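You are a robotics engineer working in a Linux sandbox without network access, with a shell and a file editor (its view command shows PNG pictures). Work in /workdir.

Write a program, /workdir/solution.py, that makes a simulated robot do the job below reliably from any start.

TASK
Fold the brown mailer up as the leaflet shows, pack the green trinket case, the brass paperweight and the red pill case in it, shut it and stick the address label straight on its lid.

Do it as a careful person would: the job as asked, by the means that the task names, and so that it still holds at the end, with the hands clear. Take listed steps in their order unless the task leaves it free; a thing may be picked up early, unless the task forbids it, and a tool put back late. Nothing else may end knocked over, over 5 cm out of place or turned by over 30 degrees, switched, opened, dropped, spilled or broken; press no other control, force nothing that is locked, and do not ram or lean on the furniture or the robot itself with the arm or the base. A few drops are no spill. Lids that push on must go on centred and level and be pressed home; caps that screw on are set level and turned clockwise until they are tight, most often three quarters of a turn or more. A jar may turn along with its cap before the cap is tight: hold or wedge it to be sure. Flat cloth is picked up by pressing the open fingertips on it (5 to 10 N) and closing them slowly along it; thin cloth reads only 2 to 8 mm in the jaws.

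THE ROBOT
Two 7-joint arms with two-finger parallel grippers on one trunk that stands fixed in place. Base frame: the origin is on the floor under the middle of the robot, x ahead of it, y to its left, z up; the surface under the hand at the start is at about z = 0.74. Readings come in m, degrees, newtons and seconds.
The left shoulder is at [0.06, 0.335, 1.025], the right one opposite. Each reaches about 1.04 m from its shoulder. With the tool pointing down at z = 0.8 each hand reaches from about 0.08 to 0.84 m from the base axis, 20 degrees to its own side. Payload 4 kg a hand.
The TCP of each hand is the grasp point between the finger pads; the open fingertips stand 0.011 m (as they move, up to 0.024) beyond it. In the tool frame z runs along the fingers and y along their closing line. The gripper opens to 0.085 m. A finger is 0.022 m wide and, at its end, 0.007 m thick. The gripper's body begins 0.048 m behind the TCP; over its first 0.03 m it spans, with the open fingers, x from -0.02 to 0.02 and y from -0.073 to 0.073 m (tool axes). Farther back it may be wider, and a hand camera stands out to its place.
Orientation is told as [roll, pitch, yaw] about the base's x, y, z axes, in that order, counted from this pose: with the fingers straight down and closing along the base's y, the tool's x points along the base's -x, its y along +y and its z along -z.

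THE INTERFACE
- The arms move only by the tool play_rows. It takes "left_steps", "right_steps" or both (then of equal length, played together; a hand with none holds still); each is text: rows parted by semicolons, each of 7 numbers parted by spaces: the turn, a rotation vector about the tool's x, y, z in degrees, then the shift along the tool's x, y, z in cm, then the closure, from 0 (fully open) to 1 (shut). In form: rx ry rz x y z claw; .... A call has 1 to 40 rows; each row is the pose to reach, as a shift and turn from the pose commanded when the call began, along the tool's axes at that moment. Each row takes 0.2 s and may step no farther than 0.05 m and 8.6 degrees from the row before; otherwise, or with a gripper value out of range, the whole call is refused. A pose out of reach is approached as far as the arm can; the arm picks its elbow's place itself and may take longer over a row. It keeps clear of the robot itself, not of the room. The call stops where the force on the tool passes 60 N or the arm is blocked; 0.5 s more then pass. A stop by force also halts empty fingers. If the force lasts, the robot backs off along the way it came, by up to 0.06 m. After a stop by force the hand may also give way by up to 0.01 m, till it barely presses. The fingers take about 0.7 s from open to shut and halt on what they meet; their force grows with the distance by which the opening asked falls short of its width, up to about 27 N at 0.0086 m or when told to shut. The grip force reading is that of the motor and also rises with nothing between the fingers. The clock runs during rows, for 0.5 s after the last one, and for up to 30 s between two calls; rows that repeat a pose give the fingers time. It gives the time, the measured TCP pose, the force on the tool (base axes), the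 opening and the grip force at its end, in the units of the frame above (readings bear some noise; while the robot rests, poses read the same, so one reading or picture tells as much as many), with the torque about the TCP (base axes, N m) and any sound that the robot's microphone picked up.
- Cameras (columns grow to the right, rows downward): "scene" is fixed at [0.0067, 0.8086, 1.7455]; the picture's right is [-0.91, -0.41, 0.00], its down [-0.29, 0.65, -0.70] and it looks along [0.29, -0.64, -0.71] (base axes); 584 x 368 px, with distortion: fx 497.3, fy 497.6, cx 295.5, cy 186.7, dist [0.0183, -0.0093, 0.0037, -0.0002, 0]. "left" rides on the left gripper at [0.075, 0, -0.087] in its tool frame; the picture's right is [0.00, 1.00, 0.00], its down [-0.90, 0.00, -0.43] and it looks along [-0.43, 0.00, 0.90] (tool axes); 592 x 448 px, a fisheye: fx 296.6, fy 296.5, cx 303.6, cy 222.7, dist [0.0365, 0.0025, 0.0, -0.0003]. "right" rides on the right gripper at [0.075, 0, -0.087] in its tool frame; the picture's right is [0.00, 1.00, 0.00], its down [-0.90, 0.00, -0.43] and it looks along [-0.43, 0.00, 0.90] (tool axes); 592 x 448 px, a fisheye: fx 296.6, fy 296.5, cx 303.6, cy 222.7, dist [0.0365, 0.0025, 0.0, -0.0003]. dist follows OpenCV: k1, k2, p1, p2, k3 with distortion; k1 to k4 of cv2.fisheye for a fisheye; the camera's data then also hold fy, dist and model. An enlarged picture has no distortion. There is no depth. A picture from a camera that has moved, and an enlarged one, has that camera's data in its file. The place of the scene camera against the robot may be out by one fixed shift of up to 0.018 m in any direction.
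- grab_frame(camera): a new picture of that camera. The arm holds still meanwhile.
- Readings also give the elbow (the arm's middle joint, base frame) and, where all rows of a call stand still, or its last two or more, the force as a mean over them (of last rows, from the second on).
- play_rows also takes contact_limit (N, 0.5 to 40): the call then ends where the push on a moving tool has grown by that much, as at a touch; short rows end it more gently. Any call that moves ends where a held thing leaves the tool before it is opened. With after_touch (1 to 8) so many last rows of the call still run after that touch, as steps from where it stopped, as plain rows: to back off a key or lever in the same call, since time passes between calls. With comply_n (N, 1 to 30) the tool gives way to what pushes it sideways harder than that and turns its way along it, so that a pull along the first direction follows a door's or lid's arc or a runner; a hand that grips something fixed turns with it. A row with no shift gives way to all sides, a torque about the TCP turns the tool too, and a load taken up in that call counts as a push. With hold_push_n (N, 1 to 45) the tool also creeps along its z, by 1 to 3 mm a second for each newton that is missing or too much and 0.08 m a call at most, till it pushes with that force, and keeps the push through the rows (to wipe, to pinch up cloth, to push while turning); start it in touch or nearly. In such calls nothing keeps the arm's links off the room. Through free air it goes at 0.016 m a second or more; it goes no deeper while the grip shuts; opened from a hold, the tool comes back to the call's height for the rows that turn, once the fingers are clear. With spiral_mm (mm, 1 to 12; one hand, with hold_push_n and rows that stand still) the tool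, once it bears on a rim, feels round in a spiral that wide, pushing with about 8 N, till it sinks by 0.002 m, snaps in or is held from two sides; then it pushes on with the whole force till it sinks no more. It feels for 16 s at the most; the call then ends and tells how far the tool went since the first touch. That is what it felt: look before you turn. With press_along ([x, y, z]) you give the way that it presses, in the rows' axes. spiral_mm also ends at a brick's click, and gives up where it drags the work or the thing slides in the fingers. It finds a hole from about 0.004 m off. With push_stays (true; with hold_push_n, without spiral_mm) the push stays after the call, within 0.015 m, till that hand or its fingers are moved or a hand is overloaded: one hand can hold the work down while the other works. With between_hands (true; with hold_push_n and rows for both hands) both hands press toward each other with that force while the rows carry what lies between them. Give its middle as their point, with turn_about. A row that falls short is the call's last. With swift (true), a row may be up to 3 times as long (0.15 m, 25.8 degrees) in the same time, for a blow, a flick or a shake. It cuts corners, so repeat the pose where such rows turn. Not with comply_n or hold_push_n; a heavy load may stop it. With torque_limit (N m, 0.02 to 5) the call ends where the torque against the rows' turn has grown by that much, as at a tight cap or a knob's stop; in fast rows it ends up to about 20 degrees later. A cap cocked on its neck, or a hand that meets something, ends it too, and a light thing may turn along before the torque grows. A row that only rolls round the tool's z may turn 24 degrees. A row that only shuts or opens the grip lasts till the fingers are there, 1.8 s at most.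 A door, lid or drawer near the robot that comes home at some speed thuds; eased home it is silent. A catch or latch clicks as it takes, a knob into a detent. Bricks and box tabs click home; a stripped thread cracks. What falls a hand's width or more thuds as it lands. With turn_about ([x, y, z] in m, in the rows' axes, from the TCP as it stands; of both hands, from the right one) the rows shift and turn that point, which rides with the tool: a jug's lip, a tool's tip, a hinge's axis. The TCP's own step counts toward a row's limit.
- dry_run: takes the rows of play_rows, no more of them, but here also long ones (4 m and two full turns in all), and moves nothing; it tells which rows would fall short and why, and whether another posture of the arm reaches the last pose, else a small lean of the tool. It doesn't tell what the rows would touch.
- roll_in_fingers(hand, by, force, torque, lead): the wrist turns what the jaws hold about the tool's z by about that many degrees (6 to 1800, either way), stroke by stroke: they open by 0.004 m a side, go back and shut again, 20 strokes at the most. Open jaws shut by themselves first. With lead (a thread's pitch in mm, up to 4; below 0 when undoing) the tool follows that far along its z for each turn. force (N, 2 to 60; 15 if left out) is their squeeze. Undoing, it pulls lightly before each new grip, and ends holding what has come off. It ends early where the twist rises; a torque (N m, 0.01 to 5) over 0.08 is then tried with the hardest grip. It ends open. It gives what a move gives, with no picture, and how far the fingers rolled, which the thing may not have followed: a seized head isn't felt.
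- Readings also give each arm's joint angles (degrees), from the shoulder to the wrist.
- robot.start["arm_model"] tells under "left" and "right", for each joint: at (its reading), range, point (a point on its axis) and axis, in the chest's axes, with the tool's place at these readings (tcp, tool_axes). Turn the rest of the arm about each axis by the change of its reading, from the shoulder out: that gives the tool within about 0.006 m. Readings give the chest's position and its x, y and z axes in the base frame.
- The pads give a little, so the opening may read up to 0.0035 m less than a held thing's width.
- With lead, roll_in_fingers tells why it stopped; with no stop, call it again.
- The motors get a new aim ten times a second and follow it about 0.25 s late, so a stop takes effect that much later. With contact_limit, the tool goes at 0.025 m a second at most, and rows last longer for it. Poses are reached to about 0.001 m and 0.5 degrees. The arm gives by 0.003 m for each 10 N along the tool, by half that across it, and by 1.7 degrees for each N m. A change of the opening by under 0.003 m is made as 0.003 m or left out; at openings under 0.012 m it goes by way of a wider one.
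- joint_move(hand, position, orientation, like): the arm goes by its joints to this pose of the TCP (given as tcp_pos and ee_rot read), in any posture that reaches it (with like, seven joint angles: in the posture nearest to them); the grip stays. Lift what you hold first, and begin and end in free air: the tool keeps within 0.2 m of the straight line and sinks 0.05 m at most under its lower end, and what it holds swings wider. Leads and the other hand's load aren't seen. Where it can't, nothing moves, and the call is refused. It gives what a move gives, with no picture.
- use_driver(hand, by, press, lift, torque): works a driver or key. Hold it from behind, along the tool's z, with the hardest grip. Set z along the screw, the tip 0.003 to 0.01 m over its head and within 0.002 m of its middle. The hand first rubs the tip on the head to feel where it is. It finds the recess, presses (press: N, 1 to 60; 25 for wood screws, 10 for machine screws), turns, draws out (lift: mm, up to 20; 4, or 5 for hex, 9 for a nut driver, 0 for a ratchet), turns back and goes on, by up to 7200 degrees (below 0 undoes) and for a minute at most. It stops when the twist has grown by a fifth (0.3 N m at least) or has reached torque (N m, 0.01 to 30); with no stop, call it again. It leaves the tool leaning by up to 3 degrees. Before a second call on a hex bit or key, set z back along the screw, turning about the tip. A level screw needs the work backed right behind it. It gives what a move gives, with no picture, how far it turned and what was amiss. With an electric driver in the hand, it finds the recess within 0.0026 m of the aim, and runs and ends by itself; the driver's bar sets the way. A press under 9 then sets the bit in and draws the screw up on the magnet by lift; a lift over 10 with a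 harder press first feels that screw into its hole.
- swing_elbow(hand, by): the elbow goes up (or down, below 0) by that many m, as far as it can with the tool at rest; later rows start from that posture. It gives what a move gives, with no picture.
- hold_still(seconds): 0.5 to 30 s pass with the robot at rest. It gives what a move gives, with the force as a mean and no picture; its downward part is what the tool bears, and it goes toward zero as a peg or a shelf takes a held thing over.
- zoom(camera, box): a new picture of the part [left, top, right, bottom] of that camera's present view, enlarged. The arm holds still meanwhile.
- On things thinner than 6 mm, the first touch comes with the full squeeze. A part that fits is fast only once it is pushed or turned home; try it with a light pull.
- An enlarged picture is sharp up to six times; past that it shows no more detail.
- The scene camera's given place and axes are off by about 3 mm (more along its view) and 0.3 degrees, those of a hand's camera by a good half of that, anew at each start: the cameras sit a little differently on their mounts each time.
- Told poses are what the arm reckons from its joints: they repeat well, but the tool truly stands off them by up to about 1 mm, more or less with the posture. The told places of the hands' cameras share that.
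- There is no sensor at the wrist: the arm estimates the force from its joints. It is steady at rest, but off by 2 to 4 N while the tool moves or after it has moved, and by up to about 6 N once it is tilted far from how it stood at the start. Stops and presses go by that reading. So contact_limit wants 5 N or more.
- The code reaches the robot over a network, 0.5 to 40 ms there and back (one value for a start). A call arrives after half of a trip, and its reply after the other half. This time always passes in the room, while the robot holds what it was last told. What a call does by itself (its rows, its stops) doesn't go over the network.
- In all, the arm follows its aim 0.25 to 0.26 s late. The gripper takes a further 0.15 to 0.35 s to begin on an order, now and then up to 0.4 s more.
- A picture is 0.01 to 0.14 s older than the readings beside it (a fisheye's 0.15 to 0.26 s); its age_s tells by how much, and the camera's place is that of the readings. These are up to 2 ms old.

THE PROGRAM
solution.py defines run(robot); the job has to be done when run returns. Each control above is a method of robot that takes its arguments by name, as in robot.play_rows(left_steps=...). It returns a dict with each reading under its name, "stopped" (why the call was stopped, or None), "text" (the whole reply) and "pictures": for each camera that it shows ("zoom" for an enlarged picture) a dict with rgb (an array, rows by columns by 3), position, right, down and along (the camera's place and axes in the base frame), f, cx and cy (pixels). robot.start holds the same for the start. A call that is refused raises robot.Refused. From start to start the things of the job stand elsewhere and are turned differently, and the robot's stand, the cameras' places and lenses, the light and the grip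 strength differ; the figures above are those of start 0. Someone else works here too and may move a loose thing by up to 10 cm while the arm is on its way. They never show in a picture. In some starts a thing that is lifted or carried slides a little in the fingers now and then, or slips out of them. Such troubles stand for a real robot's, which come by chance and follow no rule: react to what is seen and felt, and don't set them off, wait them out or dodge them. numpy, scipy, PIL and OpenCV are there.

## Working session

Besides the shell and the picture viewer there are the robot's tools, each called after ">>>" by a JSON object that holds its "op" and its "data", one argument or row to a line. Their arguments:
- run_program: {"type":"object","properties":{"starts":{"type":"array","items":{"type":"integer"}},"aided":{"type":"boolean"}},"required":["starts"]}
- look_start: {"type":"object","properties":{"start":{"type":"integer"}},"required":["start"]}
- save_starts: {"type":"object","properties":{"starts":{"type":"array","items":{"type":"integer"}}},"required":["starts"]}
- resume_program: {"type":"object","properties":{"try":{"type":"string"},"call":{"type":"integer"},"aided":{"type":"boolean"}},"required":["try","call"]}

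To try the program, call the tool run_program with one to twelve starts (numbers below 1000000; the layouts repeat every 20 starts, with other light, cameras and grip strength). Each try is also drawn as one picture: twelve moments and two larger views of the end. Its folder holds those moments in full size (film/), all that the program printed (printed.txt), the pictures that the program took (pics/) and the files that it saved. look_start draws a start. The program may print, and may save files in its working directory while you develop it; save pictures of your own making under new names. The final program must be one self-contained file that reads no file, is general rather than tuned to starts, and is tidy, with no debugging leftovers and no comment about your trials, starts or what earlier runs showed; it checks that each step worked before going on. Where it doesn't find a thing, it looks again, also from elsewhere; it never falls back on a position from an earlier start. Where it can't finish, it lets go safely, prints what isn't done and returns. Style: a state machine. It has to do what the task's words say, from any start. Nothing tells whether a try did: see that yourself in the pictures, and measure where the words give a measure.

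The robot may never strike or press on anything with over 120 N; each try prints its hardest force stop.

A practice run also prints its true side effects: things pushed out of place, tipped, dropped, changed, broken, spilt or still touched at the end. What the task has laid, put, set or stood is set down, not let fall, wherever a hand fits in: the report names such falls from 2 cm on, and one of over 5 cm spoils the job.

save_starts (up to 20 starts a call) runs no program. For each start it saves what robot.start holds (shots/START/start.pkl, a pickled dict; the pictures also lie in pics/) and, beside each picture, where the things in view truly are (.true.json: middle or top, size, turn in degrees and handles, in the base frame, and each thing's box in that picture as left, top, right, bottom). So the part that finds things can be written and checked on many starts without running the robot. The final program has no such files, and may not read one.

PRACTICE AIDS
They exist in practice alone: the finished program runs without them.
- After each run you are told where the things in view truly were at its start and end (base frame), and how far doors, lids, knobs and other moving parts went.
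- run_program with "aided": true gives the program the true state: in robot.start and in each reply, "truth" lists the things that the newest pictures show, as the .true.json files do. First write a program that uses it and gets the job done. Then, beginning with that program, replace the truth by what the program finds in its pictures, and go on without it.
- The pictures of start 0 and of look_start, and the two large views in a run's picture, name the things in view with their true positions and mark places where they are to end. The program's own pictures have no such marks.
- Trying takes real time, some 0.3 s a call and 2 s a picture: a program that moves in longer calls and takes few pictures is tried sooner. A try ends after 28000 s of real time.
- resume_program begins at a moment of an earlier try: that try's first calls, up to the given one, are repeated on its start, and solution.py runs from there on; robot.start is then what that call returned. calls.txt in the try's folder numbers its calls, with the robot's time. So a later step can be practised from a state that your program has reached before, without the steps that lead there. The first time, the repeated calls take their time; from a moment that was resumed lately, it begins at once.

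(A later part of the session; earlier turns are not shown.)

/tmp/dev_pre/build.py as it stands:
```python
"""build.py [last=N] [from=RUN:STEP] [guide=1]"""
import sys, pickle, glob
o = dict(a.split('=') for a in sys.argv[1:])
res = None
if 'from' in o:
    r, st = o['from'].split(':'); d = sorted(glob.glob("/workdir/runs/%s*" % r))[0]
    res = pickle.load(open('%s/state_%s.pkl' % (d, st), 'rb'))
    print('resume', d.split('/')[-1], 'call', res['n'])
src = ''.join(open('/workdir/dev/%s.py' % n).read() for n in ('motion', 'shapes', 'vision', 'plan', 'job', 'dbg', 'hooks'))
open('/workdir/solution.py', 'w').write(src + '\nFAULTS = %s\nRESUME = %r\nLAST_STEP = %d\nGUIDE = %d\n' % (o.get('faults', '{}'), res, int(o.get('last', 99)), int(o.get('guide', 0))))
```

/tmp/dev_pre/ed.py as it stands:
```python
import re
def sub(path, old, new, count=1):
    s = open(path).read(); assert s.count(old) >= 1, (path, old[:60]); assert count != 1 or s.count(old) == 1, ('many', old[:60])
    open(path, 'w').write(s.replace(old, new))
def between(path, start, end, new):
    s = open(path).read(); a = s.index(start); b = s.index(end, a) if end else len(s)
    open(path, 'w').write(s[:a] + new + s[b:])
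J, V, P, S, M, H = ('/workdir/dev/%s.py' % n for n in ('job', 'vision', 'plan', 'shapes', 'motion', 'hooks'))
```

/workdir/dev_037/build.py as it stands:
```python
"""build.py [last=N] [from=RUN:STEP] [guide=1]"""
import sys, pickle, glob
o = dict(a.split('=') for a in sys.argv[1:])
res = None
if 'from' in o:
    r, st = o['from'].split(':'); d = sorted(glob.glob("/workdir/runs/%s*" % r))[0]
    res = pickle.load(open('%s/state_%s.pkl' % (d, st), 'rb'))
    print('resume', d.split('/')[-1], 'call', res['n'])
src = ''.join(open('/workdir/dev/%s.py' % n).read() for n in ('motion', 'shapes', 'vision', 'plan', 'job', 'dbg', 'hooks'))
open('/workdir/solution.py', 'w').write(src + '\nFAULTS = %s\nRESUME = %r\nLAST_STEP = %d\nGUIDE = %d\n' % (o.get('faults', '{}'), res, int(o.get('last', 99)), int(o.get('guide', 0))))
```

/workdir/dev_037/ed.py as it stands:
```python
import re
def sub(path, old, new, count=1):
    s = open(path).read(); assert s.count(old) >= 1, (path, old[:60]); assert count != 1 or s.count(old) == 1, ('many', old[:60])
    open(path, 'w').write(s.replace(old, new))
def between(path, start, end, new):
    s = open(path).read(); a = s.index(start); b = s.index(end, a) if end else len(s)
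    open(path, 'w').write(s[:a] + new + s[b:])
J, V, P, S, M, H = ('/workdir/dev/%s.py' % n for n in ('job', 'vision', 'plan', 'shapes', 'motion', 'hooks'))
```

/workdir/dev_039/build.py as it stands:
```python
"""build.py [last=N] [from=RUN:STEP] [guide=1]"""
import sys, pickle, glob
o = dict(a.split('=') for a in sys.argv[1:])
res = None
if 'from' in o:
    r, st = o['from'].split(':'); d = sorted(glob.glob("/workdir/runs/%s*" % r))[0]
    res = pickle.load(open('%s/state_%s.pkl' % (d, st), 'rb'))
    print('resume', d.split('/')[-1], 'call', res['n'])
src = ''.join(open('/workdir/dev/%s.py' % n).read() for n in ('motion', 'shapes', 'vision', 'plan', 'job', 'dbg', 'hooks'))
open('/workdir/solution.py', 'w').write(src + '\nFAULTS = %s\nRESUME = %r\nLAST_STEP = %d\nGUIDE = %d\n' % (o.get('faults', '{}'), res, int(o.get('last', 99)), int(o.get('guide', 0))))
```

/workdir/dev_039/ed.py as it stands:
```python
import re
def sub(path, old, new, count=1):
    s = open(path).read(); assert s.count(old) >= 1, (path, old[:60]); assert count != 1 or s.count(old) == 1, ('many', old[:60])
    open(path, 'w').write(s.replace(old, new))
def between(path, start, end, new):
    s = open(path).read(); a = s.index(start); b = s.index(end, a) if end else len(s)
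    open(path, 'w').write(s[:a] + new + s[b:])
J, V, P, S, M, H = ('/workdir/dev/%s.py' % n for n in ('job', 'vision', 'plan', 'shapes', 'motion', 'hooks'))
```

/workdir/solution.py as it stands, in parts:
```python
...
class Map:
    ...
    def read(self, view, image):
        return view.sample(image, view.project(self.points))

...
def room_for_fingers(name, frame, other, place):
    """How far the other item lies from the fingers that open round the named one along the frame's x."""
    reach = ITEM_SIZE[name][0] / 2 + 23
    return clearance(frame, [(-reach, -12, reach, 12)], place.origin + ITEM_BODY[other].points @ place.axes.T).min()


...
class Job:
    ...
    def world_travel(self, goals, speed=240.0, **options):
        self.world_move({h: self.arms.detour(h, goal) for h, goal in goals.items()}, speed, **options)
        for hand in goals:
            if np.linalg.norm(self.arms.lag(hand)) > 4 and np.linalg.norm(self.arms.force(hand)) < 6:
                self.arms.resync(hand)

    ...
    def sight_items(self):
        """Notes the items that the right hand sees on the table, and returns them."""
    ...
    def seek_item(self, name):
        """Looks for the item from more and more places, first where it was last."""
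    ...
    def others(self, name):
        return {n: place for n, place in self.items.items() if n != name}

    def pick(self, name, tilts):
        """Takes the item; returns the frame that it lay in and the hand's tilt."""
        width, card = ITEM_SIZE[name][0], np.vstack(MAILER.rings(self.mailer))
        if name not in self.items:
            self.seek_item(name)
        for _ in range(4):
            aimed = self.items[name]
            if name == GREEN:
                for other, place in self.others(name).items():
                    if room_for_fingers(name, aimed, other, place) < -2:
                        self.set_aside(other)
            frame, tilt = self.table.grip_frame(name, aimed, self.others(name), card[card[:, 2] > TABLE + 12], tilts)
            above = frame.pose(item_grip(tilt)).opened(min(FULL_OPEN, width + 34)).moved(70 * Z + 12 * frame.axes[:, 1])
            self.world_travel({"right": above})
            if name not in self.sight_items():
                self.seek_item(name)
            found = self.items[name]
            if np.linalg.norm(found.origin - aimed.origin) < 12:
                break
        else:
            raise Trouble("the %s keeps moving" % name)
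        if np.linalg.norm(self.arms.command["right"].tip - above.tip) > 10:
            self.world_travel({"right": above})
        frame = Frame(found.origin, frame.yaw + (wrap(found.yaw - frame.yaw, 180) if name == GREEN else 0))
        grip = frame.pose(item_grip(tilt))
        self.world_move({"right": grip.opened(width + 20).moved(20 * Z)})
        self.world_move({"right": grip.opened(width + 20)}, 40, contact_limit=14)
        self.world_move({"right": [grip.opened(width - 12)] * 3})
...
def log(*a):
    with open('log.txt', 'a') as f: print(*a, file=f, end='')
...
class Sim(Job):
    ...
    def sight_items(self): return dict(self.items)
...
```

>>> {"op": "run_program", "data": {
  "starts": [81,82,86,93],
  "aided": true
}}

```text
start 81: the program ran to its end; ended at 200 s after 146 calls; force stops 0; side effects: none; picture: runs/041_start81/film.png
truly, at the start (base frame, m): brown mailer middle [0.406, -0.052, 0.741], turned -90.0 degrees; green trinket case middle [0.683, -0.174, 0.748], turned -156.0 degrees; brown mailer inside top [0.41, -0.052, 0.743], turned -90.0 degrees; brass paperweight middle [0.533, -0.248, 0.748], turned -153.0 degrees; red pill case middle [0.405, -0.363, 0.749], turned 32.0 degrees; address label middle [0.468, 0.31, 0.815], turned -89.0 degrees; brown mailer right inner wall middle [0.404, -0.248, 0.741], turned to 0.0 degrees (shut 90.0, open 0.0); brown mailer right wall top middle [0.405, -0.216, 0.741], turned to 0.0 degrees (shut 90.0, open 0.0); brown mailer right back ear middle [0.489, -0.177, 0.741], turned to 0.0 degrees (shut 90.0, open 0.0); brown mailer right outer wall middle [0.405, -0.184, 0.741], turned to -0.0 degrees (shut 90.0, open 0.0); brown mailer right lid wing middle [0.575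, -0.166, 0.741], turned to 0.0 degrees (shut 90.0, open 0.0); brown mailer left back ear middle [0.491, 0.073, 0.741], turned to 0.0 degrees (shut 90.0, open 0.0); brown mailer left outer wall middle [0.407, 0.081, 0.741], turned to -0.0 degrees (shut 90.0, open 0.0); brown mailer left wall top middle [0.407, 0.113, 0.741], turned to 0.0 degrees (shut 90.0, open 0.0); brown mailer left inner wall middle [0.407, 0.145, 0.741], turned to 0.0 degrees (shut 90.0, open 0.0); brown mailer right front ear middle [0.321, -0.176, 0.741], turned to -0.0 degrees (shut 90.0, open 0.0)
truly, at the end (base frame, m): brown mailer middle [0.465, -0.06, 0.742], turned -88.0 degrees; green trinket case middle [0.559, -0.469, 0.748], turned -130.0 degrees; brown mailer inside top [0.469, -0.06, 0.743], turned -88.0 degrees; address label middle [0.468, 0.31, 0.815], turned -89.0 degrees; brown mailer right back ear middle [0.553, -0.182, 0.742], turned to 0.5 degrees (shut 90.0, open 0.0); brown mailer left front ear middle [0.377, 0.062, 0.742], turned to 0.3 degrees (shut 90.0, open 0.0); brown mailer left wall top middle [0.459, 0.105, 0.742], turned to 0.0 degrees (shut 90.0, open 0.0); brown mailer left inner wall middle [0.458, 0.136, 0.742], turned to 0.0 degrees (shut 90.0, open 0.0); brown mailer left outer wall middle [0.46, 0.072, 0.742], turned to -0.0 degrees (shut 90.0, open 0.0); brown mailer right wall top middle [0.47, -0.225, 0.742], turned to 0.0 degrees (shut 90.0, open 0.0); brown mailer right inner wall middle [0.471, -0.257, 0.742], turned to 0.0 degrees (shut 90.0, open 0.0); brown mailer right outer wall middle [0.469, -0.193, 0.742], turned to 0.0 degrees (shut 90.0, open 0.0); brown mailer right lid wing middle [0.638, -0.168, 0.742], turned to 0.0 degrees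 (shut 90.0, open 0.0); brown mailer left back ear middle [0.545, 0.067, 0.742], turned to 0.0 degrees (shut 90.0, open 0.0); brown mailer back wall middle [0.55, -0.058, 0.742], turned to -0.0 degrees (shut 90.0, open 0.0); brown mailer front wall middle [0.379, -0.063, 0.742], turned to 0.0 degrees (shut 90.0, open 0.0)
truly, parts that move: brown mailer right inner wall turns from 90 (shut) to 0 (open) degrees: 0 at the start, 0 to 0 on the way, 0 at the end; brown mailer right wall top turns from 90 (shut) to 0 (open) degrees: 0 at the start, 0 to 0 on the way, 0 at the end; brown mailer right back ear turns from 90 (shut) to 0 (open) degrees: 0 at the start, 0 to 0.5 on the way, 0.5 at the end; brown mailer right outer wall turns from 90 (shut) to 0 (open) degrees: -0 at the start, -0 to -0 on the way, 0 at the end; brown mailer right lid wing turns from 90 (shut) to 0 (open) degrees: 0 at the start, 0 to 0 on the way, 0 at the end; brown mailer left back ear turns from 90 (shut) to 0 (open) degrees: 0 at the start, 0 to 0 on the way, 0 at the end; brown mailer left outer wall turns from 90 (shut) to 0 (open) degrees: -0 at the start, -0 to -0 on the way, -0 at the end; brown mailer left wall top turns from 90 (shut) to 0 (open) degrees: 0 at the start, 0 to 0 on the way, 0 at the end

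start 82: the program ran to its end; ended at 190 s after 147 calls; force stops 0; side effects: none; picture: runs/041_start82/film.png
truly, at the start (base frame, m): brown mailer middle [0.436, 0.076, 0.741], turned -61.0 degrees; green trinket case middle [0.383, -0.179, 0.748], turned 96.0 degrees; brown mailer inside top [0.439, 0.078, 0.743], turned -61.0 degrees; brass paperweight middle [0.556, -0.254, 0.748], turned 69.0 degrees; red pill case middle [0.648, -0.172, 0.749], turned -112.0 degrees; address label middle [0.35, 0.4, 0.815], turned -94.0 degrees; brown mailer right inner wall middle [0.532, -0.095, 0.741], turned to 0.0 degrees (shut 90.0, open 0.0); brown mailer right wall top middle [0.517, -0.067, 0.741], turned to 0.0 degrees (shut 90.0, open 0.0); brown mailer right outer wall middle [0.501, -0.039, 0.741], turned to -0.0 degrees (shut 90.0, open 0.0); brown mailer right front ear middle [0.424, -0.074, 0.741], turned to -0.0 degrees (shut 90.0, open 0.0); brown mailer left back ear middle [0.448, 0.226, 0.741], turned to 0.0 degrees (shut 90.0, open 0.0); brown mailer left outer wall middle [0.371, 0.192, 0.741], turned to -0.0 degrees (shut 90.0, open 0.0); brown mailer left wall top middle [0.355, 0.22, 0.741], turned to 0.0 degrees (shut 90.0, open 0.0); brown mailer right back ear middle [0.57, 0.009, 0.741], turned to 0.0 degrees (shut 90.0, open 0.0); brown mailer left inner wall middle [0.339, 0.247, 0.741], turned to 0.0 degrees (shut 90.0, open 0.0); brown mailer back wall middle [0.51, 0.118, 0.741], turned to -0.0 degrees (shut 90.0, open 0.0)
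truly, at the end (base frame, m): brown mailer middle [0.46, -0.057, 0.742], turned -86.0 degrees; brown mailer inside top [0.464, -0.057, 0.743], turned -86.0 degrees; brass paperweight middle [0.571, -0.451, 0.748], turned 44.0 degrees; red pill case middle [0.67, -0.391, 0.749], turned -137.0 degrees; address label middle [0.35, 0.4, 0.815], turned -94.0 degrees; brown mailer left front ear middle [0.368, 0.062, 0.742], turned to -0.0 degrees (shut 90.0, open 0.0); brown mailer right back ear middle [0.552, -0.176, 0.742], turned to 0.0 degrees (shut 90.0, open 0.0); brown mailer left wall top middle [0.45, 0.108, 0.742], turned to 0.1 degrees (shut 90.0, open 0.0); brown mailer right wall top middle [0.471, -0.221, 0.742], turned to 0.0 degrees (shut 90.0, open 0.0); brown mailer left inner wall middle [0.447, 0.139, 0.742], turned to 0.0 degrees (shut 90.0, open 0.0); brown mailer right inner wall middle [0.473, -0.253, 0.742], turned to 0.0 degrees (shut 90.0, open 0.0); brown mailer left outer wall middle [0.452, 0.075, 0.742], turned to -0.0 degrees (shut 90.0, open 0.0); brown mailer right outer wall middle [0.469, -0.189, 0.742], turned to -0.0 degrees (shut 90.0, open 0.0); brown mailer right lid wing middle [0.637, -0.159, 0.742], turned to 0.0 degrees (shut 90.0, open 0.0); brown mailer left back ear middle [0.536, 0.073, 0.742], turned to 0.0 degrees (shut 90.0, open 0.0); brown mailer right front ear middle [0.384, -0.187, 0.742], turned to 0.0 degrees (shut 90.0, open 0.0)
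truly, parts that move: brown mailer right inner wall turns from 90 (shut) to 0 (open) degrees: 0 at the start, 0 to 0 on the way, 0 at the end; brown mailer right wall top turns from 90 (shut) to 0 (open) degrees: 0 at the start, 0 to 0 on the way, 0 at the end; brown mailer right outer wall turns from 90 (shut) to 0 (open) degrees: -0 at the start, -0 to -0 on the way, -0 at the end; brown mailer right front ear turns from 90 (shut) to 0 (open) degrees: -0 at the start, -0 to -0 on the way, 0 at the end; brown mailer left back ear turns from 90 (shut) to 0 (open) degrees: 0 at the start, 0 to 0 on the way, 0 at the end; brown mailer left outer wall turns from 90 (shut) to 0 (open) degrees: -0 at the start, -0 to -0 on the way, -0 at the end; brown mailer left wall top turns from 90 (shut) to 0 (open) degrees: 0 at the start, 0 to 0.1 on the way, 0.1 at the end; brown mailer right back ear turns from 90 (shut) to 0 (open) degrees: 0 at the start, 0 to 0 on the way, 0 at the end

start 86: the program ran to its end; ended at 135 s after 107 calls; force stops 0; side effects: none; picture: runs/041_start86/film.png
truly, at the start (base frame, m): brown mailer middle [0.388, 0.025, 0.741], turned -86.0 degrees; green trinket case middle [0.677, -0.189, 0.748], turned -4.0 degrees; brown mailer inside top [0.392, 0.025, 0.743], turned -86.0 degrees; brass paperweight middle [0.372, -0.3, 0.748], turned 105.0 degrees; red pill case middle [0.564, -0.234, 0.749], turned -105.0 degrees; address label middle [0.563, 0.235, 0.815], turned -112.0 degrees; label dispenser middle [0.632, 0.207, 0.782], turned -112.0 degrees; brown mailer left lid wing middle [0.55, 0.15, 0.741], turned to 0.0 degrees (shut 90.0, open 0.0); brown mailer left back ear middle [0.463, 0.156, 0.741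], turned to 0.0 degrees (shut 90.0, open 0.0); brown mailer right inner wall middle [0.402, -0.171, 0.741], turned to 0.0 degrees (shut 90.0, open 0.0); brown mailer right back ear middle [0.481, -0.093, 0.741], turned to 0.0 degrees (shut 90.0, open 0.0); brown mailer right lid wing middle [0.566, -0.076, 0.741], turned to 0.0 degrees (shut 90.0, open 0.0); brown mailer right wall top middle [0.4, -0.14, 0.741], turned to 0.0 degrees (shut 90.0, open 0.0); brown mailer left outer wall middle [0.378, 0.157, 0.741], turned to -0.0 degrees (shut 90.0, open 0.0); brown mailer left wall top middle [0.376, 0.189, 0.741], turned to 0.0 degrees (shut 90.0, open 0.0); brown mailer right outer wall middle [0.398, -0.107, 0.741], turned to -0.0 degrees (shut 90.0, open 0.0)
truly, at the end (base frame, m): brown mailer middle [0.447, -0.039, 0.742], turned -87.0 degrees; green trinket case middle [0.671, -0.45, 0.748], turned 55.0 degrees; brown mailer inside top [0.451, -0.039, 0.743], turned -87.0 degrees; red pill case middle [0.441, -0.5, 0.749], turned -144.0 degrees; address label middle [0.563, 0.235, 0.815], turned -112.0 degrees; brown mailer right back ear middle [0.538, -0.16, 0.742], turned to 0.0 degrees (shut 90.0, open 0.0); brown mailer left front ear middle [0.357, 0.081, 0.742], turned to -0.0 degrees (shut 90.0, open 0.0); brown mailer left wall top middle [0.439, 0.125, 0.742], turned to 0.4 degrees (shut 90.0, open 0.0); brown mailer left inner wall middle [0.437, 0.157, 0.742], turned to -0.0 degrees (shut 90.0, open 0.0); brown mailer right wall top middle [0.456, -0.204, 0.742], turned to 0.0 degrees (shut 90.0, open 0.0); brown mailer left outer wall middle [0.44, 0.093, 0.742], turned to -0.0 degrees (shut 90.0, open 0.0); brown mailer right inner wall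 middle [0.457, -0.236, 0.742], turned to 0.0 degrees (shut 90.0, open 0.0); brown mailer right outer wall middle [0.454, -0.172, 0.742], turned to 0.0 degrees (shut 90.0, open 0.0); brown mailer right lid wing middle [0.623, -0.144, 0.742], turned to 0.0 degrees (shut 90.0, open 0.0); brown mailer left back ear middle [0.525, 0.09, 0.742], turned to 0.0 degrees (shut 90.0, open 0.0); brown mailer right front ear middle [0.37, -0.168, 0.742], turned to 0.0 degrees (shut 90.0, open 0.0)
truly, parts that move: brown mailer left lid wing turns from 90 (shut) to 0 (open) degrees: 0 at the start, 0 to 0 on the way, 0 at the end; brown mailer left back ear turns from 90 (shut) to 0 (open) degrees: 0 at the start, 0 to 0 on the way, 0 at the end; brown mailer right inner wall turns from 90 (shut) to 0 (open) degrees: 0 at the start, 0 to 0 on the way, 0 at the end; brown mailer right back ear turns from 90 (shut) to 0 (open) degrees: 0 at the start, 0 to 0 on the way, 0 at the end; brown mailer right lid wing turns from 90 (shut) to 0 (open) degrees: 0 at the start, 0 to 0 on the way, 0 at the end; brown mailer right wall top turns from 90 (shut) to 0 (open) degrees: 0 at the start, 0 to 0 on the way, 0 at the end; brown mailer left outer wall turns from 90 (shut) to 0 (open) degrees: -0 at the start, -0.1 to -0 on the way, -0 at the end; brown mailer left wall top turns from 90 (shut) to 0 (open) degrees: 0 at the start, 0 to 0.4 on the way, 0.4 at the end

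start 93: the program ran to its end; ended at 129 s after 88 calls; force stops 0; side effects: none; picture: runs/041_start93/film.png
truly, at the start (base frame, m): brown mailer middle [0.565, 0.031, 0.741], turned -83.0 degrees; green trinket case middle [0.709, -0.298, 0.748], turned -13.0 degrees; brown mailer inside top [0.569, 0.032, 0.743], turned -83.0 degrees; brass paperweight middle [0.616, -0.246, 0.748], turned 73.0 degrees; red pill case middle [0.436, -0.376, 0.749], turned 5.0 degrees; address label middle [0.605, 0.348, 0.815], turned -113.0 degrees; brown mailer left wall top middle [0.546, 0.195, 0.741], turned to 0.0 degrees (shut 90.0, open 0.0); brown mailer left inner wall middle [0.543, 0.227, 0.741], turned to 0.0 degrees (shut 90.0, open 0.0); brown mailer left outer wall middle [0.55, 0.163, 0.741], turned to -0.0 degrees (shut 90.0, open 0.0); brown mailer left front ear middle [0.467, 0.146, 0.741], turned to -0.0 degrees (shut 90.0, open 0.0); brown mailer left back ear middle [0.634, 0.165, 0.741], turned to 0.0 degrees (shut 90.0, open 0.0); label dispenser middle [0.674, 0.319, 0.782], turned -113.0 degrees; brown mailer front wall middle [0.481, 0.022, 0.741], turned to 0.0 degrees (shut 90.0, open 0.0); brown mailer back wall middle [0.65, 0.041, 0.741], turned to -0.0 degrees (shut 90.0, open 0.0); brown mailer left lid wing middle [0.721, 0.164, 0.741], turned to 0.0 degrees (shut 90.0, open 0.0); brown mailer right inner wall middle [0.588, -0.164, 0.741], turned to 0.0 degrees (shut 90.0, open 0.0)
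truly, at the end (base frame, m): brown mailer middle [0.484, -0.06, 0.742], turned -88.0 degrees; green trinket case middle [0.567, -0.448, 0.748], turned 53.0 degrees; brown mailer inside top [0.488, -0.06, 0.743], turned -88.0 degrees; brass paperweight middle [0.459, -0.43, 0.748], turned 55.0 degrees; red pill case middle [0.676, -0.408, 0.749], turned 12.0 degrees; address label middle [0.605, 0.348, 0.815], turned -113.0 degrees; brown mailer left front ear middle [0.395, 0.062, 0.742], turned to 0.1 degrees (shut 90.0, open 0.0); brown mailer right back ear middle [0.573, -0.181, 0.742], turned to 0.1 degrees (shut 90.0, open 0.0); brown mailer right wall top middle [0.49, -0.225, 0.742], turned to 0.0 degrees (shut 90.0, open 0.0); brown mailer left wall top middle [0.477, 0.105, 0.742], turned to 0.0 degrees (shut 90.0, open 0.0); brown mailer right inner wall middle [0.492, -0.256, 0.742], turned to 0.0 degrees (shut 90.0, open 0.0); brown mailer right outer wall middle [0.489, -0.192, 0.742], turned to -0.0 degrees (shut 90.0, open 0.0); brown mailer left inner wall middle [0.476, 0.137, 0.742], turned to 0.0 degrees (shut 90.0, open 0.0); brown mailer left outer wall middle [0.479, 0.073, 0.742], turned to 0.0 degrees (shut 90.0, open 0.0); brown mailer right lid wing middle [0.659, -0.166, 0.742], turned to 0.0 degrees (shut 90.0, open 0.0); brown mailer right front ear middle [0.405, -0.188, 0.742], turned to 0.0 degrees (shut 90.0, open 0.0)
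truly, parts that move: brown mailer left wall top turns from 90 (shut) to 0 (open) degrees: 0 at the start, 0 to 0 on the way, 0 at the end; brown mailer left inner wall turns from 90 (shut) to 0 (open) degrees: 0 at the start, 0 to 0 on the way, 0 at the end; brown mailer left outer wall turns from 90 (shut) to 0 (open) degrees: -0 at the start, -0 to -0 on the way, 0 at the end; brown mailer left front ear turns from 90 (shut) to 0 (open) degrees: -0 at the start, -0 to 0.1 on the way, 0.1 at the end; brown mailer left back ear turns from 90 (shut) to 0 (open) degrees: 0 at the start, 0 to 0 on the way, 0 at the end; brown mailer front wall turns from 90 (shut) to 0 (open) degrees: 0 at the start, 0 to 0 on the way, 0 at the end; brown mailer back wall turns from 90 (shut) to 0 (open) degrees: -0 at the start, -0 to -0 on the way, -0 at the end; brown mailer left lid wing turns from 90 (shut) to 0 (open) degrees: 0 at the start, 0 to 0 on the way, 0 at the end
```

```bash
cd /workdir; for s in 81 82 86 93; do echo == $s; cat runs/041_start$s/log.txt | cut -c1-260; echo; done
```

```text
== 81

0survey #0 t0: r PLACED r [ 724 -154] w24.8 TROUBLE the green trinket case is not in the fingers
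0survey #33 t40: RECOVERED r(1,-5) PLACED r [ 740 -150] r(-1,-4) g ASIDE edge 280.5 leaf 792.0 items 3
1make_r #91 t127: g r b goal(470,-60,-87)

== 82

0survey #0 t0: b PLACED b [ 385 -223] {#29 stopped in row 3 (right hand): the force on the tool changed by as much as was asked; the commanded pose now lies on the row's lin} TROUBLE a move ended early (stopped in row 3 (right hand): the force on the to
0survey #32 t38: {#37 left hand OOR: row 9 (row 9: joint 4, 7 at its end; short by 0.035 m and 4.0 degrees)} RECOVERED b PLACED b [ 386 -226] b g ASIDE edge 280.5 leaf 744.0 items 3
1make_r #92 t117: g b r goal(460,-60,-87)

== 86

0survey #0 t0: b PLACED b [ 673 -249] g(1,-4) ASIDE edge 280.5 leaf 744.0 items 3
1make_r #36 t49: g b r goal(450,-40,-87) 11 mv16 goal(450,-40,-87)

== 93

0survey #0 t0: r PLACED r [ 753 -308] r(-1,-3) ASIDE edge 328.5 leaf 880.0 items 3
1make_r #46 t75: g b goal(480,-60,-87)
```

```bash
cd /workdir; cat > /tmp/e.py <<'E'
exec(open('/workdir/dev/ed.py').read())
sub(J,'''    def pick(self, name, tilts):
''','''    def finger_room(self, name, frame):
        return min((room_for_fingers(name, frame, *other) for other in self.others(name).items()), default=np.inf)

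    def pick(self, name, tilts):
''')
sub(J,'''        for _ in range(4):
            aimed = self.items[name]
''','''        for _ in range(5):
            aimed = self.items[name]
''')
sub(J,'''            self.world_travel({"right": above})
            if name not in self.sight_items():
                self.seek_item(name)
            found = self.items[name]
            if np.linalg.norm(found.origin - aimed.origin) < 12:
                break
''','''            least_room = min(0.0, self.finger_room(name, frame) - 3)
            self.world_travel({"right": above})
            if name not in self.sight_items():
                self.seek_item(name)
            found = self.items[name]
            if np.linalg.norm(found.origin - aimed.origin) < 12 and self.finger_room(name, frame) > least_room:
                break
''')
E
python3 /tmp/e.py; python3 dev/build.py last=0 "faults={'beside':{81:(RED,(46,0),'g'),82:(BRASS,(44,0),'g')}}"; python3 -c "import ast;ast.parse(open('solution.py').read())"
```

```text
(no output)
```

>>> {"op": "run_program", "data": {
  "starts": [81,82],
  "aided": true
}}

```text
start 81: the program ran to its end; ended at 68 s after 51 calls; force stops 0; side effects: none; picture: runs/042_start81/film.png
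truly, at the start (base frame, m): brown mailer middle [0.406, -0.052, 0.741], turned -90.0 degrees; green trinket case middle [0.683, -0.174, 0.748], turned -156.0 degrees; brown mailer inside top [0.41, -0.052, 0.743], turned -90.0 degrees; brass paperweight middle [0.533, -0.248, 0.748], turned -153.0 degrees; red pill case middle [0.405, -0.363, 0.749], turned 32.0 degrees; address label middle [0.468, 0.31, 0.815], turned -89.0 degrees; brown mailer right inner wall middle [0.404, -0.248, 0.741], turned to 0.0 degrees (shut 90.0, open 0.0); brown mailer right wall top middle [0.405, -0.216, 0.741], turned to 0.0 degrees (shut 90.0, open 0.0); brown mailer right back ear middle [0.489, -0.177, 0.741], turned to 0.0 degrees (shut 90.0, open 0.0); brown mailer right outer wall middle [0.405, -0.184, 0.741], turned to -0.0 degrees (shut 90.0, open 0.0); brown mailer right lid wing middle [0.575, -0.166, 0.741], turned to 0.0 degrees (shut 90.0, open 0.0); brown mailer left back ear middle [0.491, 0.073, 0.741], turned to 0.0 degrees (shut 90.0, open 0.0); brown mailer left outer wall middle [0.407, 0.081, 0.741], turned to -0.0 degrees (shut 90.0, open 0.0); brown mailer left wall top middle [0.407, 0.113, 0.741], turned to 0.0 degrees (shut 90.0, open 0.0); brown mailer left inner wall middle [0.407, 0.145, 0.741], turned to 0.0 degrees (shut 90.0, open 0.0); brown mailer right front ear middle [0.321, -0.176, 0.741], turned to -0.0 degrees (shut 90.0, open 0.0)
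truly, at the end (base frame, m): brown mailer middle [0.406, -0.052, 0.741], turned -90.0 degrees; green trinket case middle [0.56, -0.36, 0.748], turned -118.0 degrees; brown mailer inside top [0.41, -0.052, 0.743], turned -90.0 degrees; brass paperweight middle [0.533, -0.248, 0.748], turned -153.0 degrees; red pill case middle [0.667, -0.339, 0.749], turned 51.0 degrees; address label middle [0.468, 0.31, 0.815], turned -89.0 degrees; brown mailer right inner wall middle [0.404, -0.248, 0.741], turned to 0.0 degrees (shut 90.0, open 0.0); brown mailer left back ear middle [0.491, 0.073, 0.741], turned to 0.0 degrees (shut 90.0, open 0.0); brown mailer right lid wing middle [0.575, -0.166, 0.741], turned to 0.0 degrees (shut 90.0, open 0.0); brown mailer right back ear middle [0.489, -0.177, 0.741], turned to 0.0 degrees (shut 90.0, open 0.0); brown mailer left inner wall middle [0.407, 0.145, 0.741], turned to 0.0 degrees (shut 90.0, open 0.0); brown mailer left wall top middle [0.407, 0.113, 0.741], turned to 0.0 degrees (shut 90.0, open 0.0); brown mailer left outer wall middle [0.407, 0.081, 0.741], turned to -0.0 degrees (shut 90.0, open 0.0); brown mailer right wall top middle [0.405, -0.216, 0.741], turned to 0.0 degrees (shut 90.0, open 0.0); brown mailer left lid wing middle [0.577, 0.06, 0.741], turned to 0.0 degrees (shut 90.0, open 0.0); label dispenser middle [0.543, 0.31, 0.782], turned -89.0 degrees
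truly, parts that move: brown mailer right inner wall turns from 90 (shut) to 0 (open) degrees: 0 at the start, 0 to 0 on the way, 0 at the end; brown mailer right wall top turns from 90 (shut) to 0 (open) degrees: 0 at the start, 0 to 0 on the way, 0 at the end; brown mailer right back ear turns from 90 (shut) to 0 (open) degrees: 0 at the start, 0 to 0 on the way, 0 at the end; brown mailer right outer wall turns from 90 (shut) to 0 (open) degrees: -0 at the start, -0 to -0 on the way, -0 at the end; brown mailer right lid wing turns from 90 (shut) to 0 (open) degrees: 0 at the start, 0 to 0 on the way, 0 at the end; brown mailer left back ear turns from 90 (shut) to 0 (open) degrees: 0 at the start, 0 to 0 on the way, 0 at the end; brown mailer left outer wall turns from 90 (shut) to 0 (open) degrees: -0 at the start, -0 to -0 on the way, -0 at the end; brown mailer left wall top turns from 90 (shut) to 0 (open) degrees: 0 at the start, 0 to 0 on the way, 0 at the end

start 82: the program ran to its end; ended at 68 s after 51 calls; force stops 0; side effects: none; picture: runs/042_start82/film.png
truly, at the start (base frame, m): brown mailer middle [0.436, 0.076, 0.741], turned -61.0 degrees; green trinket case middle [0.383, -0.179, 0.748], turned 96.0 degrees; brown mailer inside top [0.439, 0.078, 0.743], turned -61.0 degrees; brass paperweight middle [0.556, -0.254, 0.748], turned 69.0 degrees; red pill case middle [0.648, -0.172, 0.749], turned -112.0 degrees; address label middle [0.35, 0.4, 0.815], turned -94.0 degrees; brown mailer right inner wall middle [0.532, -0.095, 0.741], turned to 0.0 degrees (shut 90.0, open 0.0); brown mailer right wall top middle [0.517, -0.067, 0.741], turned to 0.0 degrees (shut 90.0, open 0.0); brown mailer right outer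 wall middle [0.501, -0.039, 0.741], turned to -0.0 degrees (shut 90.0, open 0.0); brown mailer right front ear middle [0.424, -0.074, 0.741], turned to -0.0 degrees (shut 90.0, open 0.0); brown mailer left back ear middle [0.448, 0.226, 0.741], turned to 0.0 degrees (shut 90.0, open 0.0); brown mailer left outer wall middle [0.371, 0.192, 0.741], turned to -0.0 degrees (shut 90.0, open 0.0); brown mailer left wall top middle [0.355, 0.22, 0.741], turned to 0.0 degrees (shut 90.0, open 0.0); brown mailer right back ear middle [0.57, 0.009, 0.741], turned to 0.0 degrees (shut 90.0, open 0.0); brown mailer left inner wall middle [0.339, 0.247, 0.741], turned to 0.0 degrees (shut 90.0, open 0.0); brown mailer back wall middle [0.51, 0.118, 0.741], turned to -0.0 degrees (shut 90.0, open 0.0)
truly, at the end (base frame, m): brown mailer middle [0.436, 0.076, 0.741], turned -61.0 degrees; green trinket case middle [0.469, -0.369, 0.748], turned 60.0 degrees; brown mailer inside top [0.439, 0.078, 0.743], turned -61.0 degrees; brass paperweight middle [0.472, -0.261, 0.748], turned 71.0 degrees; red pill case middle [0.648, -0.172, 0.749], turned -112.0 degrees; address label middle [0.35, 0.4, 0.815], turned -94.0 degrees; brown mailer left lid wing middle [0.528, 0.258, 0.741], turned to 0.0 degrees (shut 90.0, open 0.0); brown mailer left back ear middle [0.448, 0.226, 0.741], turned to 0.0 degrees (shut 90.0, open 0.0); brown mailer lid middle [0.583, 0.159, 0.741], turned to -0.0 degrees (shut 90.0, open 0.0); label dispenser middle [0.425, 0.395, 0.782], turned -94.0 degrees; brown mailer back wall middle [0.51, 0.118, 0.741], turned to -0.0 degrees (shut 90.0, open 0.0); brown mailer tuck flap middle [0.653, 0.199, 0.741], turned to -0.0 degrees (shut 90.0, open 0.0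); brown mailer left outer wall middle [0.371, 0.192, 0.741], turned to -0.0 degrees (shut 90.0, open 0.0); brown mailer left wall top middle [0.355, 0.22, 0.741], turned to 0.0 degrees (shut 90.0, open 0.0); brown mailer left inner wall middle [0.339, 0.247, 0.741], turned to 0.0 degrees (shut 90.0, open 0.0); brown mailer right inner wall middle [0.532, -0.095, 0.741], turned to 0.0 degrees (shut 90.0, open 0.0)
truly, parts that move: brown mailer right inner wall turns from 90 (shut) to 0 (open) degrees: 0 at the start, 0 to 0 on the way, 0 at the end; brown mailer right wall top turns from 90 (shut) to 0 (open) degrees: 0 at the start, 0 to 0 on the way, 0 at the end; brown mailer right outer wall turns from 90 (shut) to 0 (open) degrees: -0 at the start, -0 to -0 on the way, -0 at the end; brown mailer right front ear turns from 90 (shut) to 0 (open) degrees: -0 at the start, -0 to -0 on the way, -0 at the end; brown mailer left back ear turns from 90 (shut) to 0 (open) degrees: 0 at the start, 0 to 0 on the way, 0 at the end; brown mailer left outer wall turns from 90 (shut) to 0 (open) degrees: -0 at the start, -0 to -0 on the way, -0 at the end; brown mailer left wall top turns from 90 (shut) to 0 (open) degrees: 0 at the start, 0 to 0 on the way, 0 at the end; brown mailer right back ear turns from 90 (shut) to 0 (open) degrees: 0 at the start, 0 to 0 on the way, 0 at the end
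```

```bash
cd /workdir; for s in 81 82; do echo == $s; cat runs/042_start$s/log.txt | cut -c1-260; echo; done
```

```text
== 81

0survey #0 t0: r PLACED r [ 724 -154] r(0,-4) g ASIDE edge 280.5 leaf 792.0 items 3

== 82

0survey #0 t0: b PLACED b [ 385 -223] b g ASIDE edge 280.5 leaf 744.0 items 3
```

```bash
cd /workdir; cat dev/{motion,shapes,vision,plan,job,main}.py > solution.py; awk 'length>120{print FILENAME": "FNR}' solution.py; python3 - <<'E'
import ast,re,collections
s=open('/workdir/solution.py').read(); t=ast.parse(s)
words=collections.Counter(re.findall(r'[A-Za-z_]\w*',s))
for n in ast.walk(t):
    if isinstance(n,(ast.FunctionDef,ast.ClassDef)) and words[n.name]<2: print('unused',n.name)
    if isinstance(n,ast.Name) and isinstance(n.ctx,ast.Store) and words[n.id]<2: print('unused var',n.id)
print([w for w in ('open(','pickle','truth','TODO','log(','getcwd') if re.search(r'(?<![\w.])'+re.escape(w),s)])
E
wc -l solution.py; sed -n 1,234p solution.py
```

```text
[]
1882 solution.py
"""Folds the brown mailer, packs three things in it, shuts it and sticks the address label on its lid.

The hands' cameras fit a hinged model of the mailer to their pictures before and after each step. The steps are the
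states of `STATES`; one that fails is tried again after the hands have withdrawn and looked anew. Lengths are in mm,
angles in degrees, and `side` is 1 for the robot's right and -1 for its left.
"""
import math
import re
import cv2
import numpy as np
from scipy.spatial.transform import Rotation

HANDS = ("left", "right")
FULL_OPEN = 85.0
TOOL_DOWN = np.diag([-1.0, 1.0, -1.0])
X, Y, Z = np.eye(3)
SHOULDER = {"left": np.array([60.0, 335.0, 1025.0]), "right": np.array([60.0, -335.0, 1025.0])}
WRIST_LENGTH, NEAREST_WRIST = 310.0, 275.0


def vec(*values):
    return np.array(values, float)


def unit(v):
    v = np.asarray(v, float)
    return v / np.linalg.norm(v)


def turn(axis, degrees):
    return cv2.Rodrigues(unit(axis) * math.radians(degrees))[0]


def rotvec(matrix):
    return Rotation.from_matrix(matrix).as_rotvec(degrees=True)


def sin(degrees):
    return math.sin(math.radians(degrees))


def cos(degrees):
    return math.cos(math.radians(degrees))


def wrap(degrees, period=360.0):
    return (degrees + period / 2) % period - period / 2


def aim(fingers, camera_side):
    z = unit(fingers)
    x = unit(np.asarray(camera_side, float) - np.dot(camera_side, z) * z)
    return np.column_stack([x, np.cross(z, x), z])


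def finger_reach(opening):
    return math.sqrt(57.5 ** 2 - (opening / 2 - 5.5) ** 2) - 33.2


class Pose:
    """A hand: the point between its fingertips (mm), its axes and its opening (mm)."""

    def __init__(self, tip, axes, opening=0.0):
        self.tip, self.axes, self.opening = np.array(tip, float), np.array(axes, float), float(opening)

    @property
    def tcp(self):
        return self.tip - self.axes[:, 2] * finger_reach(max(self.opening, 0.0))

    def moved(self, shift):
        return Pose(self.tip + shift, self.axes, self.opening)

    def opened(self, opening):
        return Pose(self.tip, self.axes, opening)

    def back(self, distance):
        return self.moved(-distance * self.axes[:, 2])

    def turned(self, point, axis, degrees):
        r = turn(axis, degrees)
        return Pose(point + r @ (self.tip - point), r @ self.axes, self.opening)

    def toward(self, other, share):
        r = Rotation.from_rotvec(rotvec(other.axes @ self.axes.T) * share, degrees=True).as_matrix()
        return Pose(self.tip + share * (other.tip - self.tip), r @ self.axes,
                    self.opening + share * (other.opening - self.opening))


class Frame:
    def __init__(self, origin, yaw):
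        self.origin, self.yaw, self.axes = np.array(origin, float), float(yaw), turn(Z, yaw)

    def point(self, *p):
        return self.origin + self.axes @ np.ravel(p)

    def local(self, point):
        return (np.asarray(point) - self.origin) @ self.axes

    def pose(self, pose):
        return Pose(self.point(pose.tip), self.axes @ pose.axes, pose.opening)

    def local_pose(self, pose):
        return Pose(self.local(pose.tip), self.axes.T @ pose.axes, pose.opening)


def wrist_offset(hand, pose):
    return pose.tcp - WRIST_LENGTH * pose.axes[:, 2] - SHOULDER[hand]


def oriented(hand, tip, fingers, inward, opening=0.0):
    """The pose whose camera is turned by `inward` (0 to 300 degrees) from its own shoulder toward the other arm."""
    home = unit((SHOULDER[hand] - tip) * (1, 1, 0))
    camera = turn(Z, inward if hand == "left" else -inward) @ home
    halfway = unit(unit(fingers) - Z)
    return Pose(tip, aim(fingers, camera - 2 * (camera @ halfway) * halfway), opening)


def inwardness(hand, pose):
    plain = oriented(hand, pose.tip, pose.axes[:, 2], 0).axes
    roll = math.degrees(math.atan2(pose.axes[:, 0] @ plain[:, 1], pose.axes[:, 0] @ plain[:, 0]))
    return wrap((-roll if hand == "left" else roll) - 120) + 120


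class Arms:
    def __init__(self, robot):
        self.robot = robot
        self.reading = robot.start
        self.clicks = 0
        self.command = {hand: self.measured(hand) for hand in HANDS}

    def measured(self, hand, opening=None):
        r = self.reading
        axes = Rotation.from_euler("xyz", r[hand + "_ee_rot"], degrees=True).as_matrix() @ TOOL_DOWN
        if opening is None:
            opening = min(self.width(hand), FULL_OPEN)
        return Pose(np.array(r[hand + "_tcp_pos"]) * 1000 + axes[:, 2] * finger_reach(opening), axes, opening)

    def width(self, hand):
        return self.reading[hand + "_gripper_width"] * 1000

    def force(self, hand):
        return np.array(self.reading[hand + "_force"], float)

    def resync(self, hand):
        self.command[hand] = self.measured(hand, self.command[hand].opening)

    def jump(self, hand, pose, posture):
        """Goes to the pose by the joints, in the posture nearest to the given one; tells whether there was a way."""
        pose = pose.opened(self.command[hand].opening)
        angles = Rotation.from_matrix(pose.axes @ TOOL_DOWN).as_euler("xyz", degrees=True)
        try:
            self.reading = self.robot.joint_move(hand=hand, position=(pose.tcp / 1000).tolist(),
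                                                 orientation=angles.tolist(), like=posture.tolist())
        except self.robot.Refused:
            return False
        self.command[hand] = pose
        return True

    @staticmethod
    def text(start, rows):
        out = []
        for row in rows:
            shift = (row.tcp - start.tcp) @ start.axes / 10
            claw = min(1.0, max(0.0, 1 - row.opening / FULL_OPEN))
            out.append(" ".join("%.4f" % v for v in (*rotvec(start.axes.T @ row.axes), *shift, claw)))
        return "; ".join(out)

    def rows(self, paths, speed, spin):
        count = max(len(p) for p in paths.values())
        paths = {h: [self.command[h]] + list(p) + [p[-1]] * (count - len(p)) for h, p in paths.items()}
        rows = {h: [] for h in paths}
        for i in range(count):
            steps = 1
            for p in paths.values():
                a, b = p[i], p[i + 1]
                steps = max(steps, np.linalg.norm(b.tip - a.tip) / (0.2 * speed),
                            np.linalg.norm(b.tcp - a.tcp) / 42,
                            np.linalg.norm(rotvec(b.axes @ a.axes.T)) / (0.2 * spin),
                            abs(b.opening - a.opening) / 25)
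            steps = math.ceil(steps - 1e-6)
            for h, p in paths.items():
                rows[h] += [p[i].toward(p[i + 1], (k + 1) / steps) for k in range(steps)]
        return rows

    def go(self, paths, speed=150.0, spin=42.0, carrying=False, **options):
        """Plays the paths together; returns why they ended early, or None."""
        rows = self.rows({h: p if isinstance(p, list) else [p] for h, p in paths.items()}, speed, spin)
        done, total = 0, len(next(iter(rows.values())))
        while done < total:
            batch = {h: r[done:done + 40] for h, r in rows.items()}
            steps = {h + "_steps": self.text(self.command[h], r) for h, r in batch.items()}
            self.reading = self.robot.play_rows(**steps, **options)
            text = self.reading["text"]
            self.clicks += sum(line.count("click") for line in text.split("\n") if line.startswith("heard"))
            halted = self.reading["stopped"]
            self.command.update({h: r[-1] for h, r in batch.items()})
            done += 40
            for h in batch:
                if h + " hand out of reach" in text and not halted:
                    goal = self.command[h]
                    self.resync(h)
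                    turned = np.linalg.norm(rotvec(goal.axes @ self.command[h].axes.T))
                    if max(np.linalg.norm(goal.tip - self.command[h].tip), 2 * turned) > 6 + speed / 10:
                        return "out of reach"
            if halted:
                row = re.search(r"stopped in row (\d+)", text)
                row = int(row.group(1)) if row else 40
                left_over = {h: rows[h][done - 41 + row:] if h in rows else [self.command[h]] for h in HANDS}
                for h in HANDS:
                    self.command[h] = self.measured(h, (left_over[h] or [self.command[h]])[0].opening)
                if carrying or "left the tool" not in text:
                    return halted
                rows = self.rows(left_over, 200.0, 42.0)
                done, total = 0, len(rows["left"])
        return None

    def detour(self, hand, goal):
        """Poses on the way to `goal`: the camera swings round on the inner side, the wrist keeps off its shoulder."""
        start = self.command[hand]
        ends = np.array([[*p.tip, *p.axes[:, 2], inwardness(hand, p), p.opening] for p in (start, goal)])
        poses = []
        for row in np.linspace(*ends, 9)[1:-1]:
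            pose = oriented(hand, row[:3], row[3:6], *row[6:])
            wrist = wrist_offset(hand, pose)
            need = math.sqrt(max(0.0, NEAREST_WRIST ** 2 - wrist[1] ** 2 - wrist[2] ** 2))
            poses.append(pose.moved(X * (max(0.0, need - wrist[0]) if need else 0.0)))
        return poses + [goal]

    def wait(self, seconds):
        self.reading = self.robot.hold_still(seconds=seconds)

    def lag(self, hand):
        """How far the hand stands off its commanded place, which tells what pushes it."""
        return self.measured(hand).tcp - self.command[hand].tcp
```

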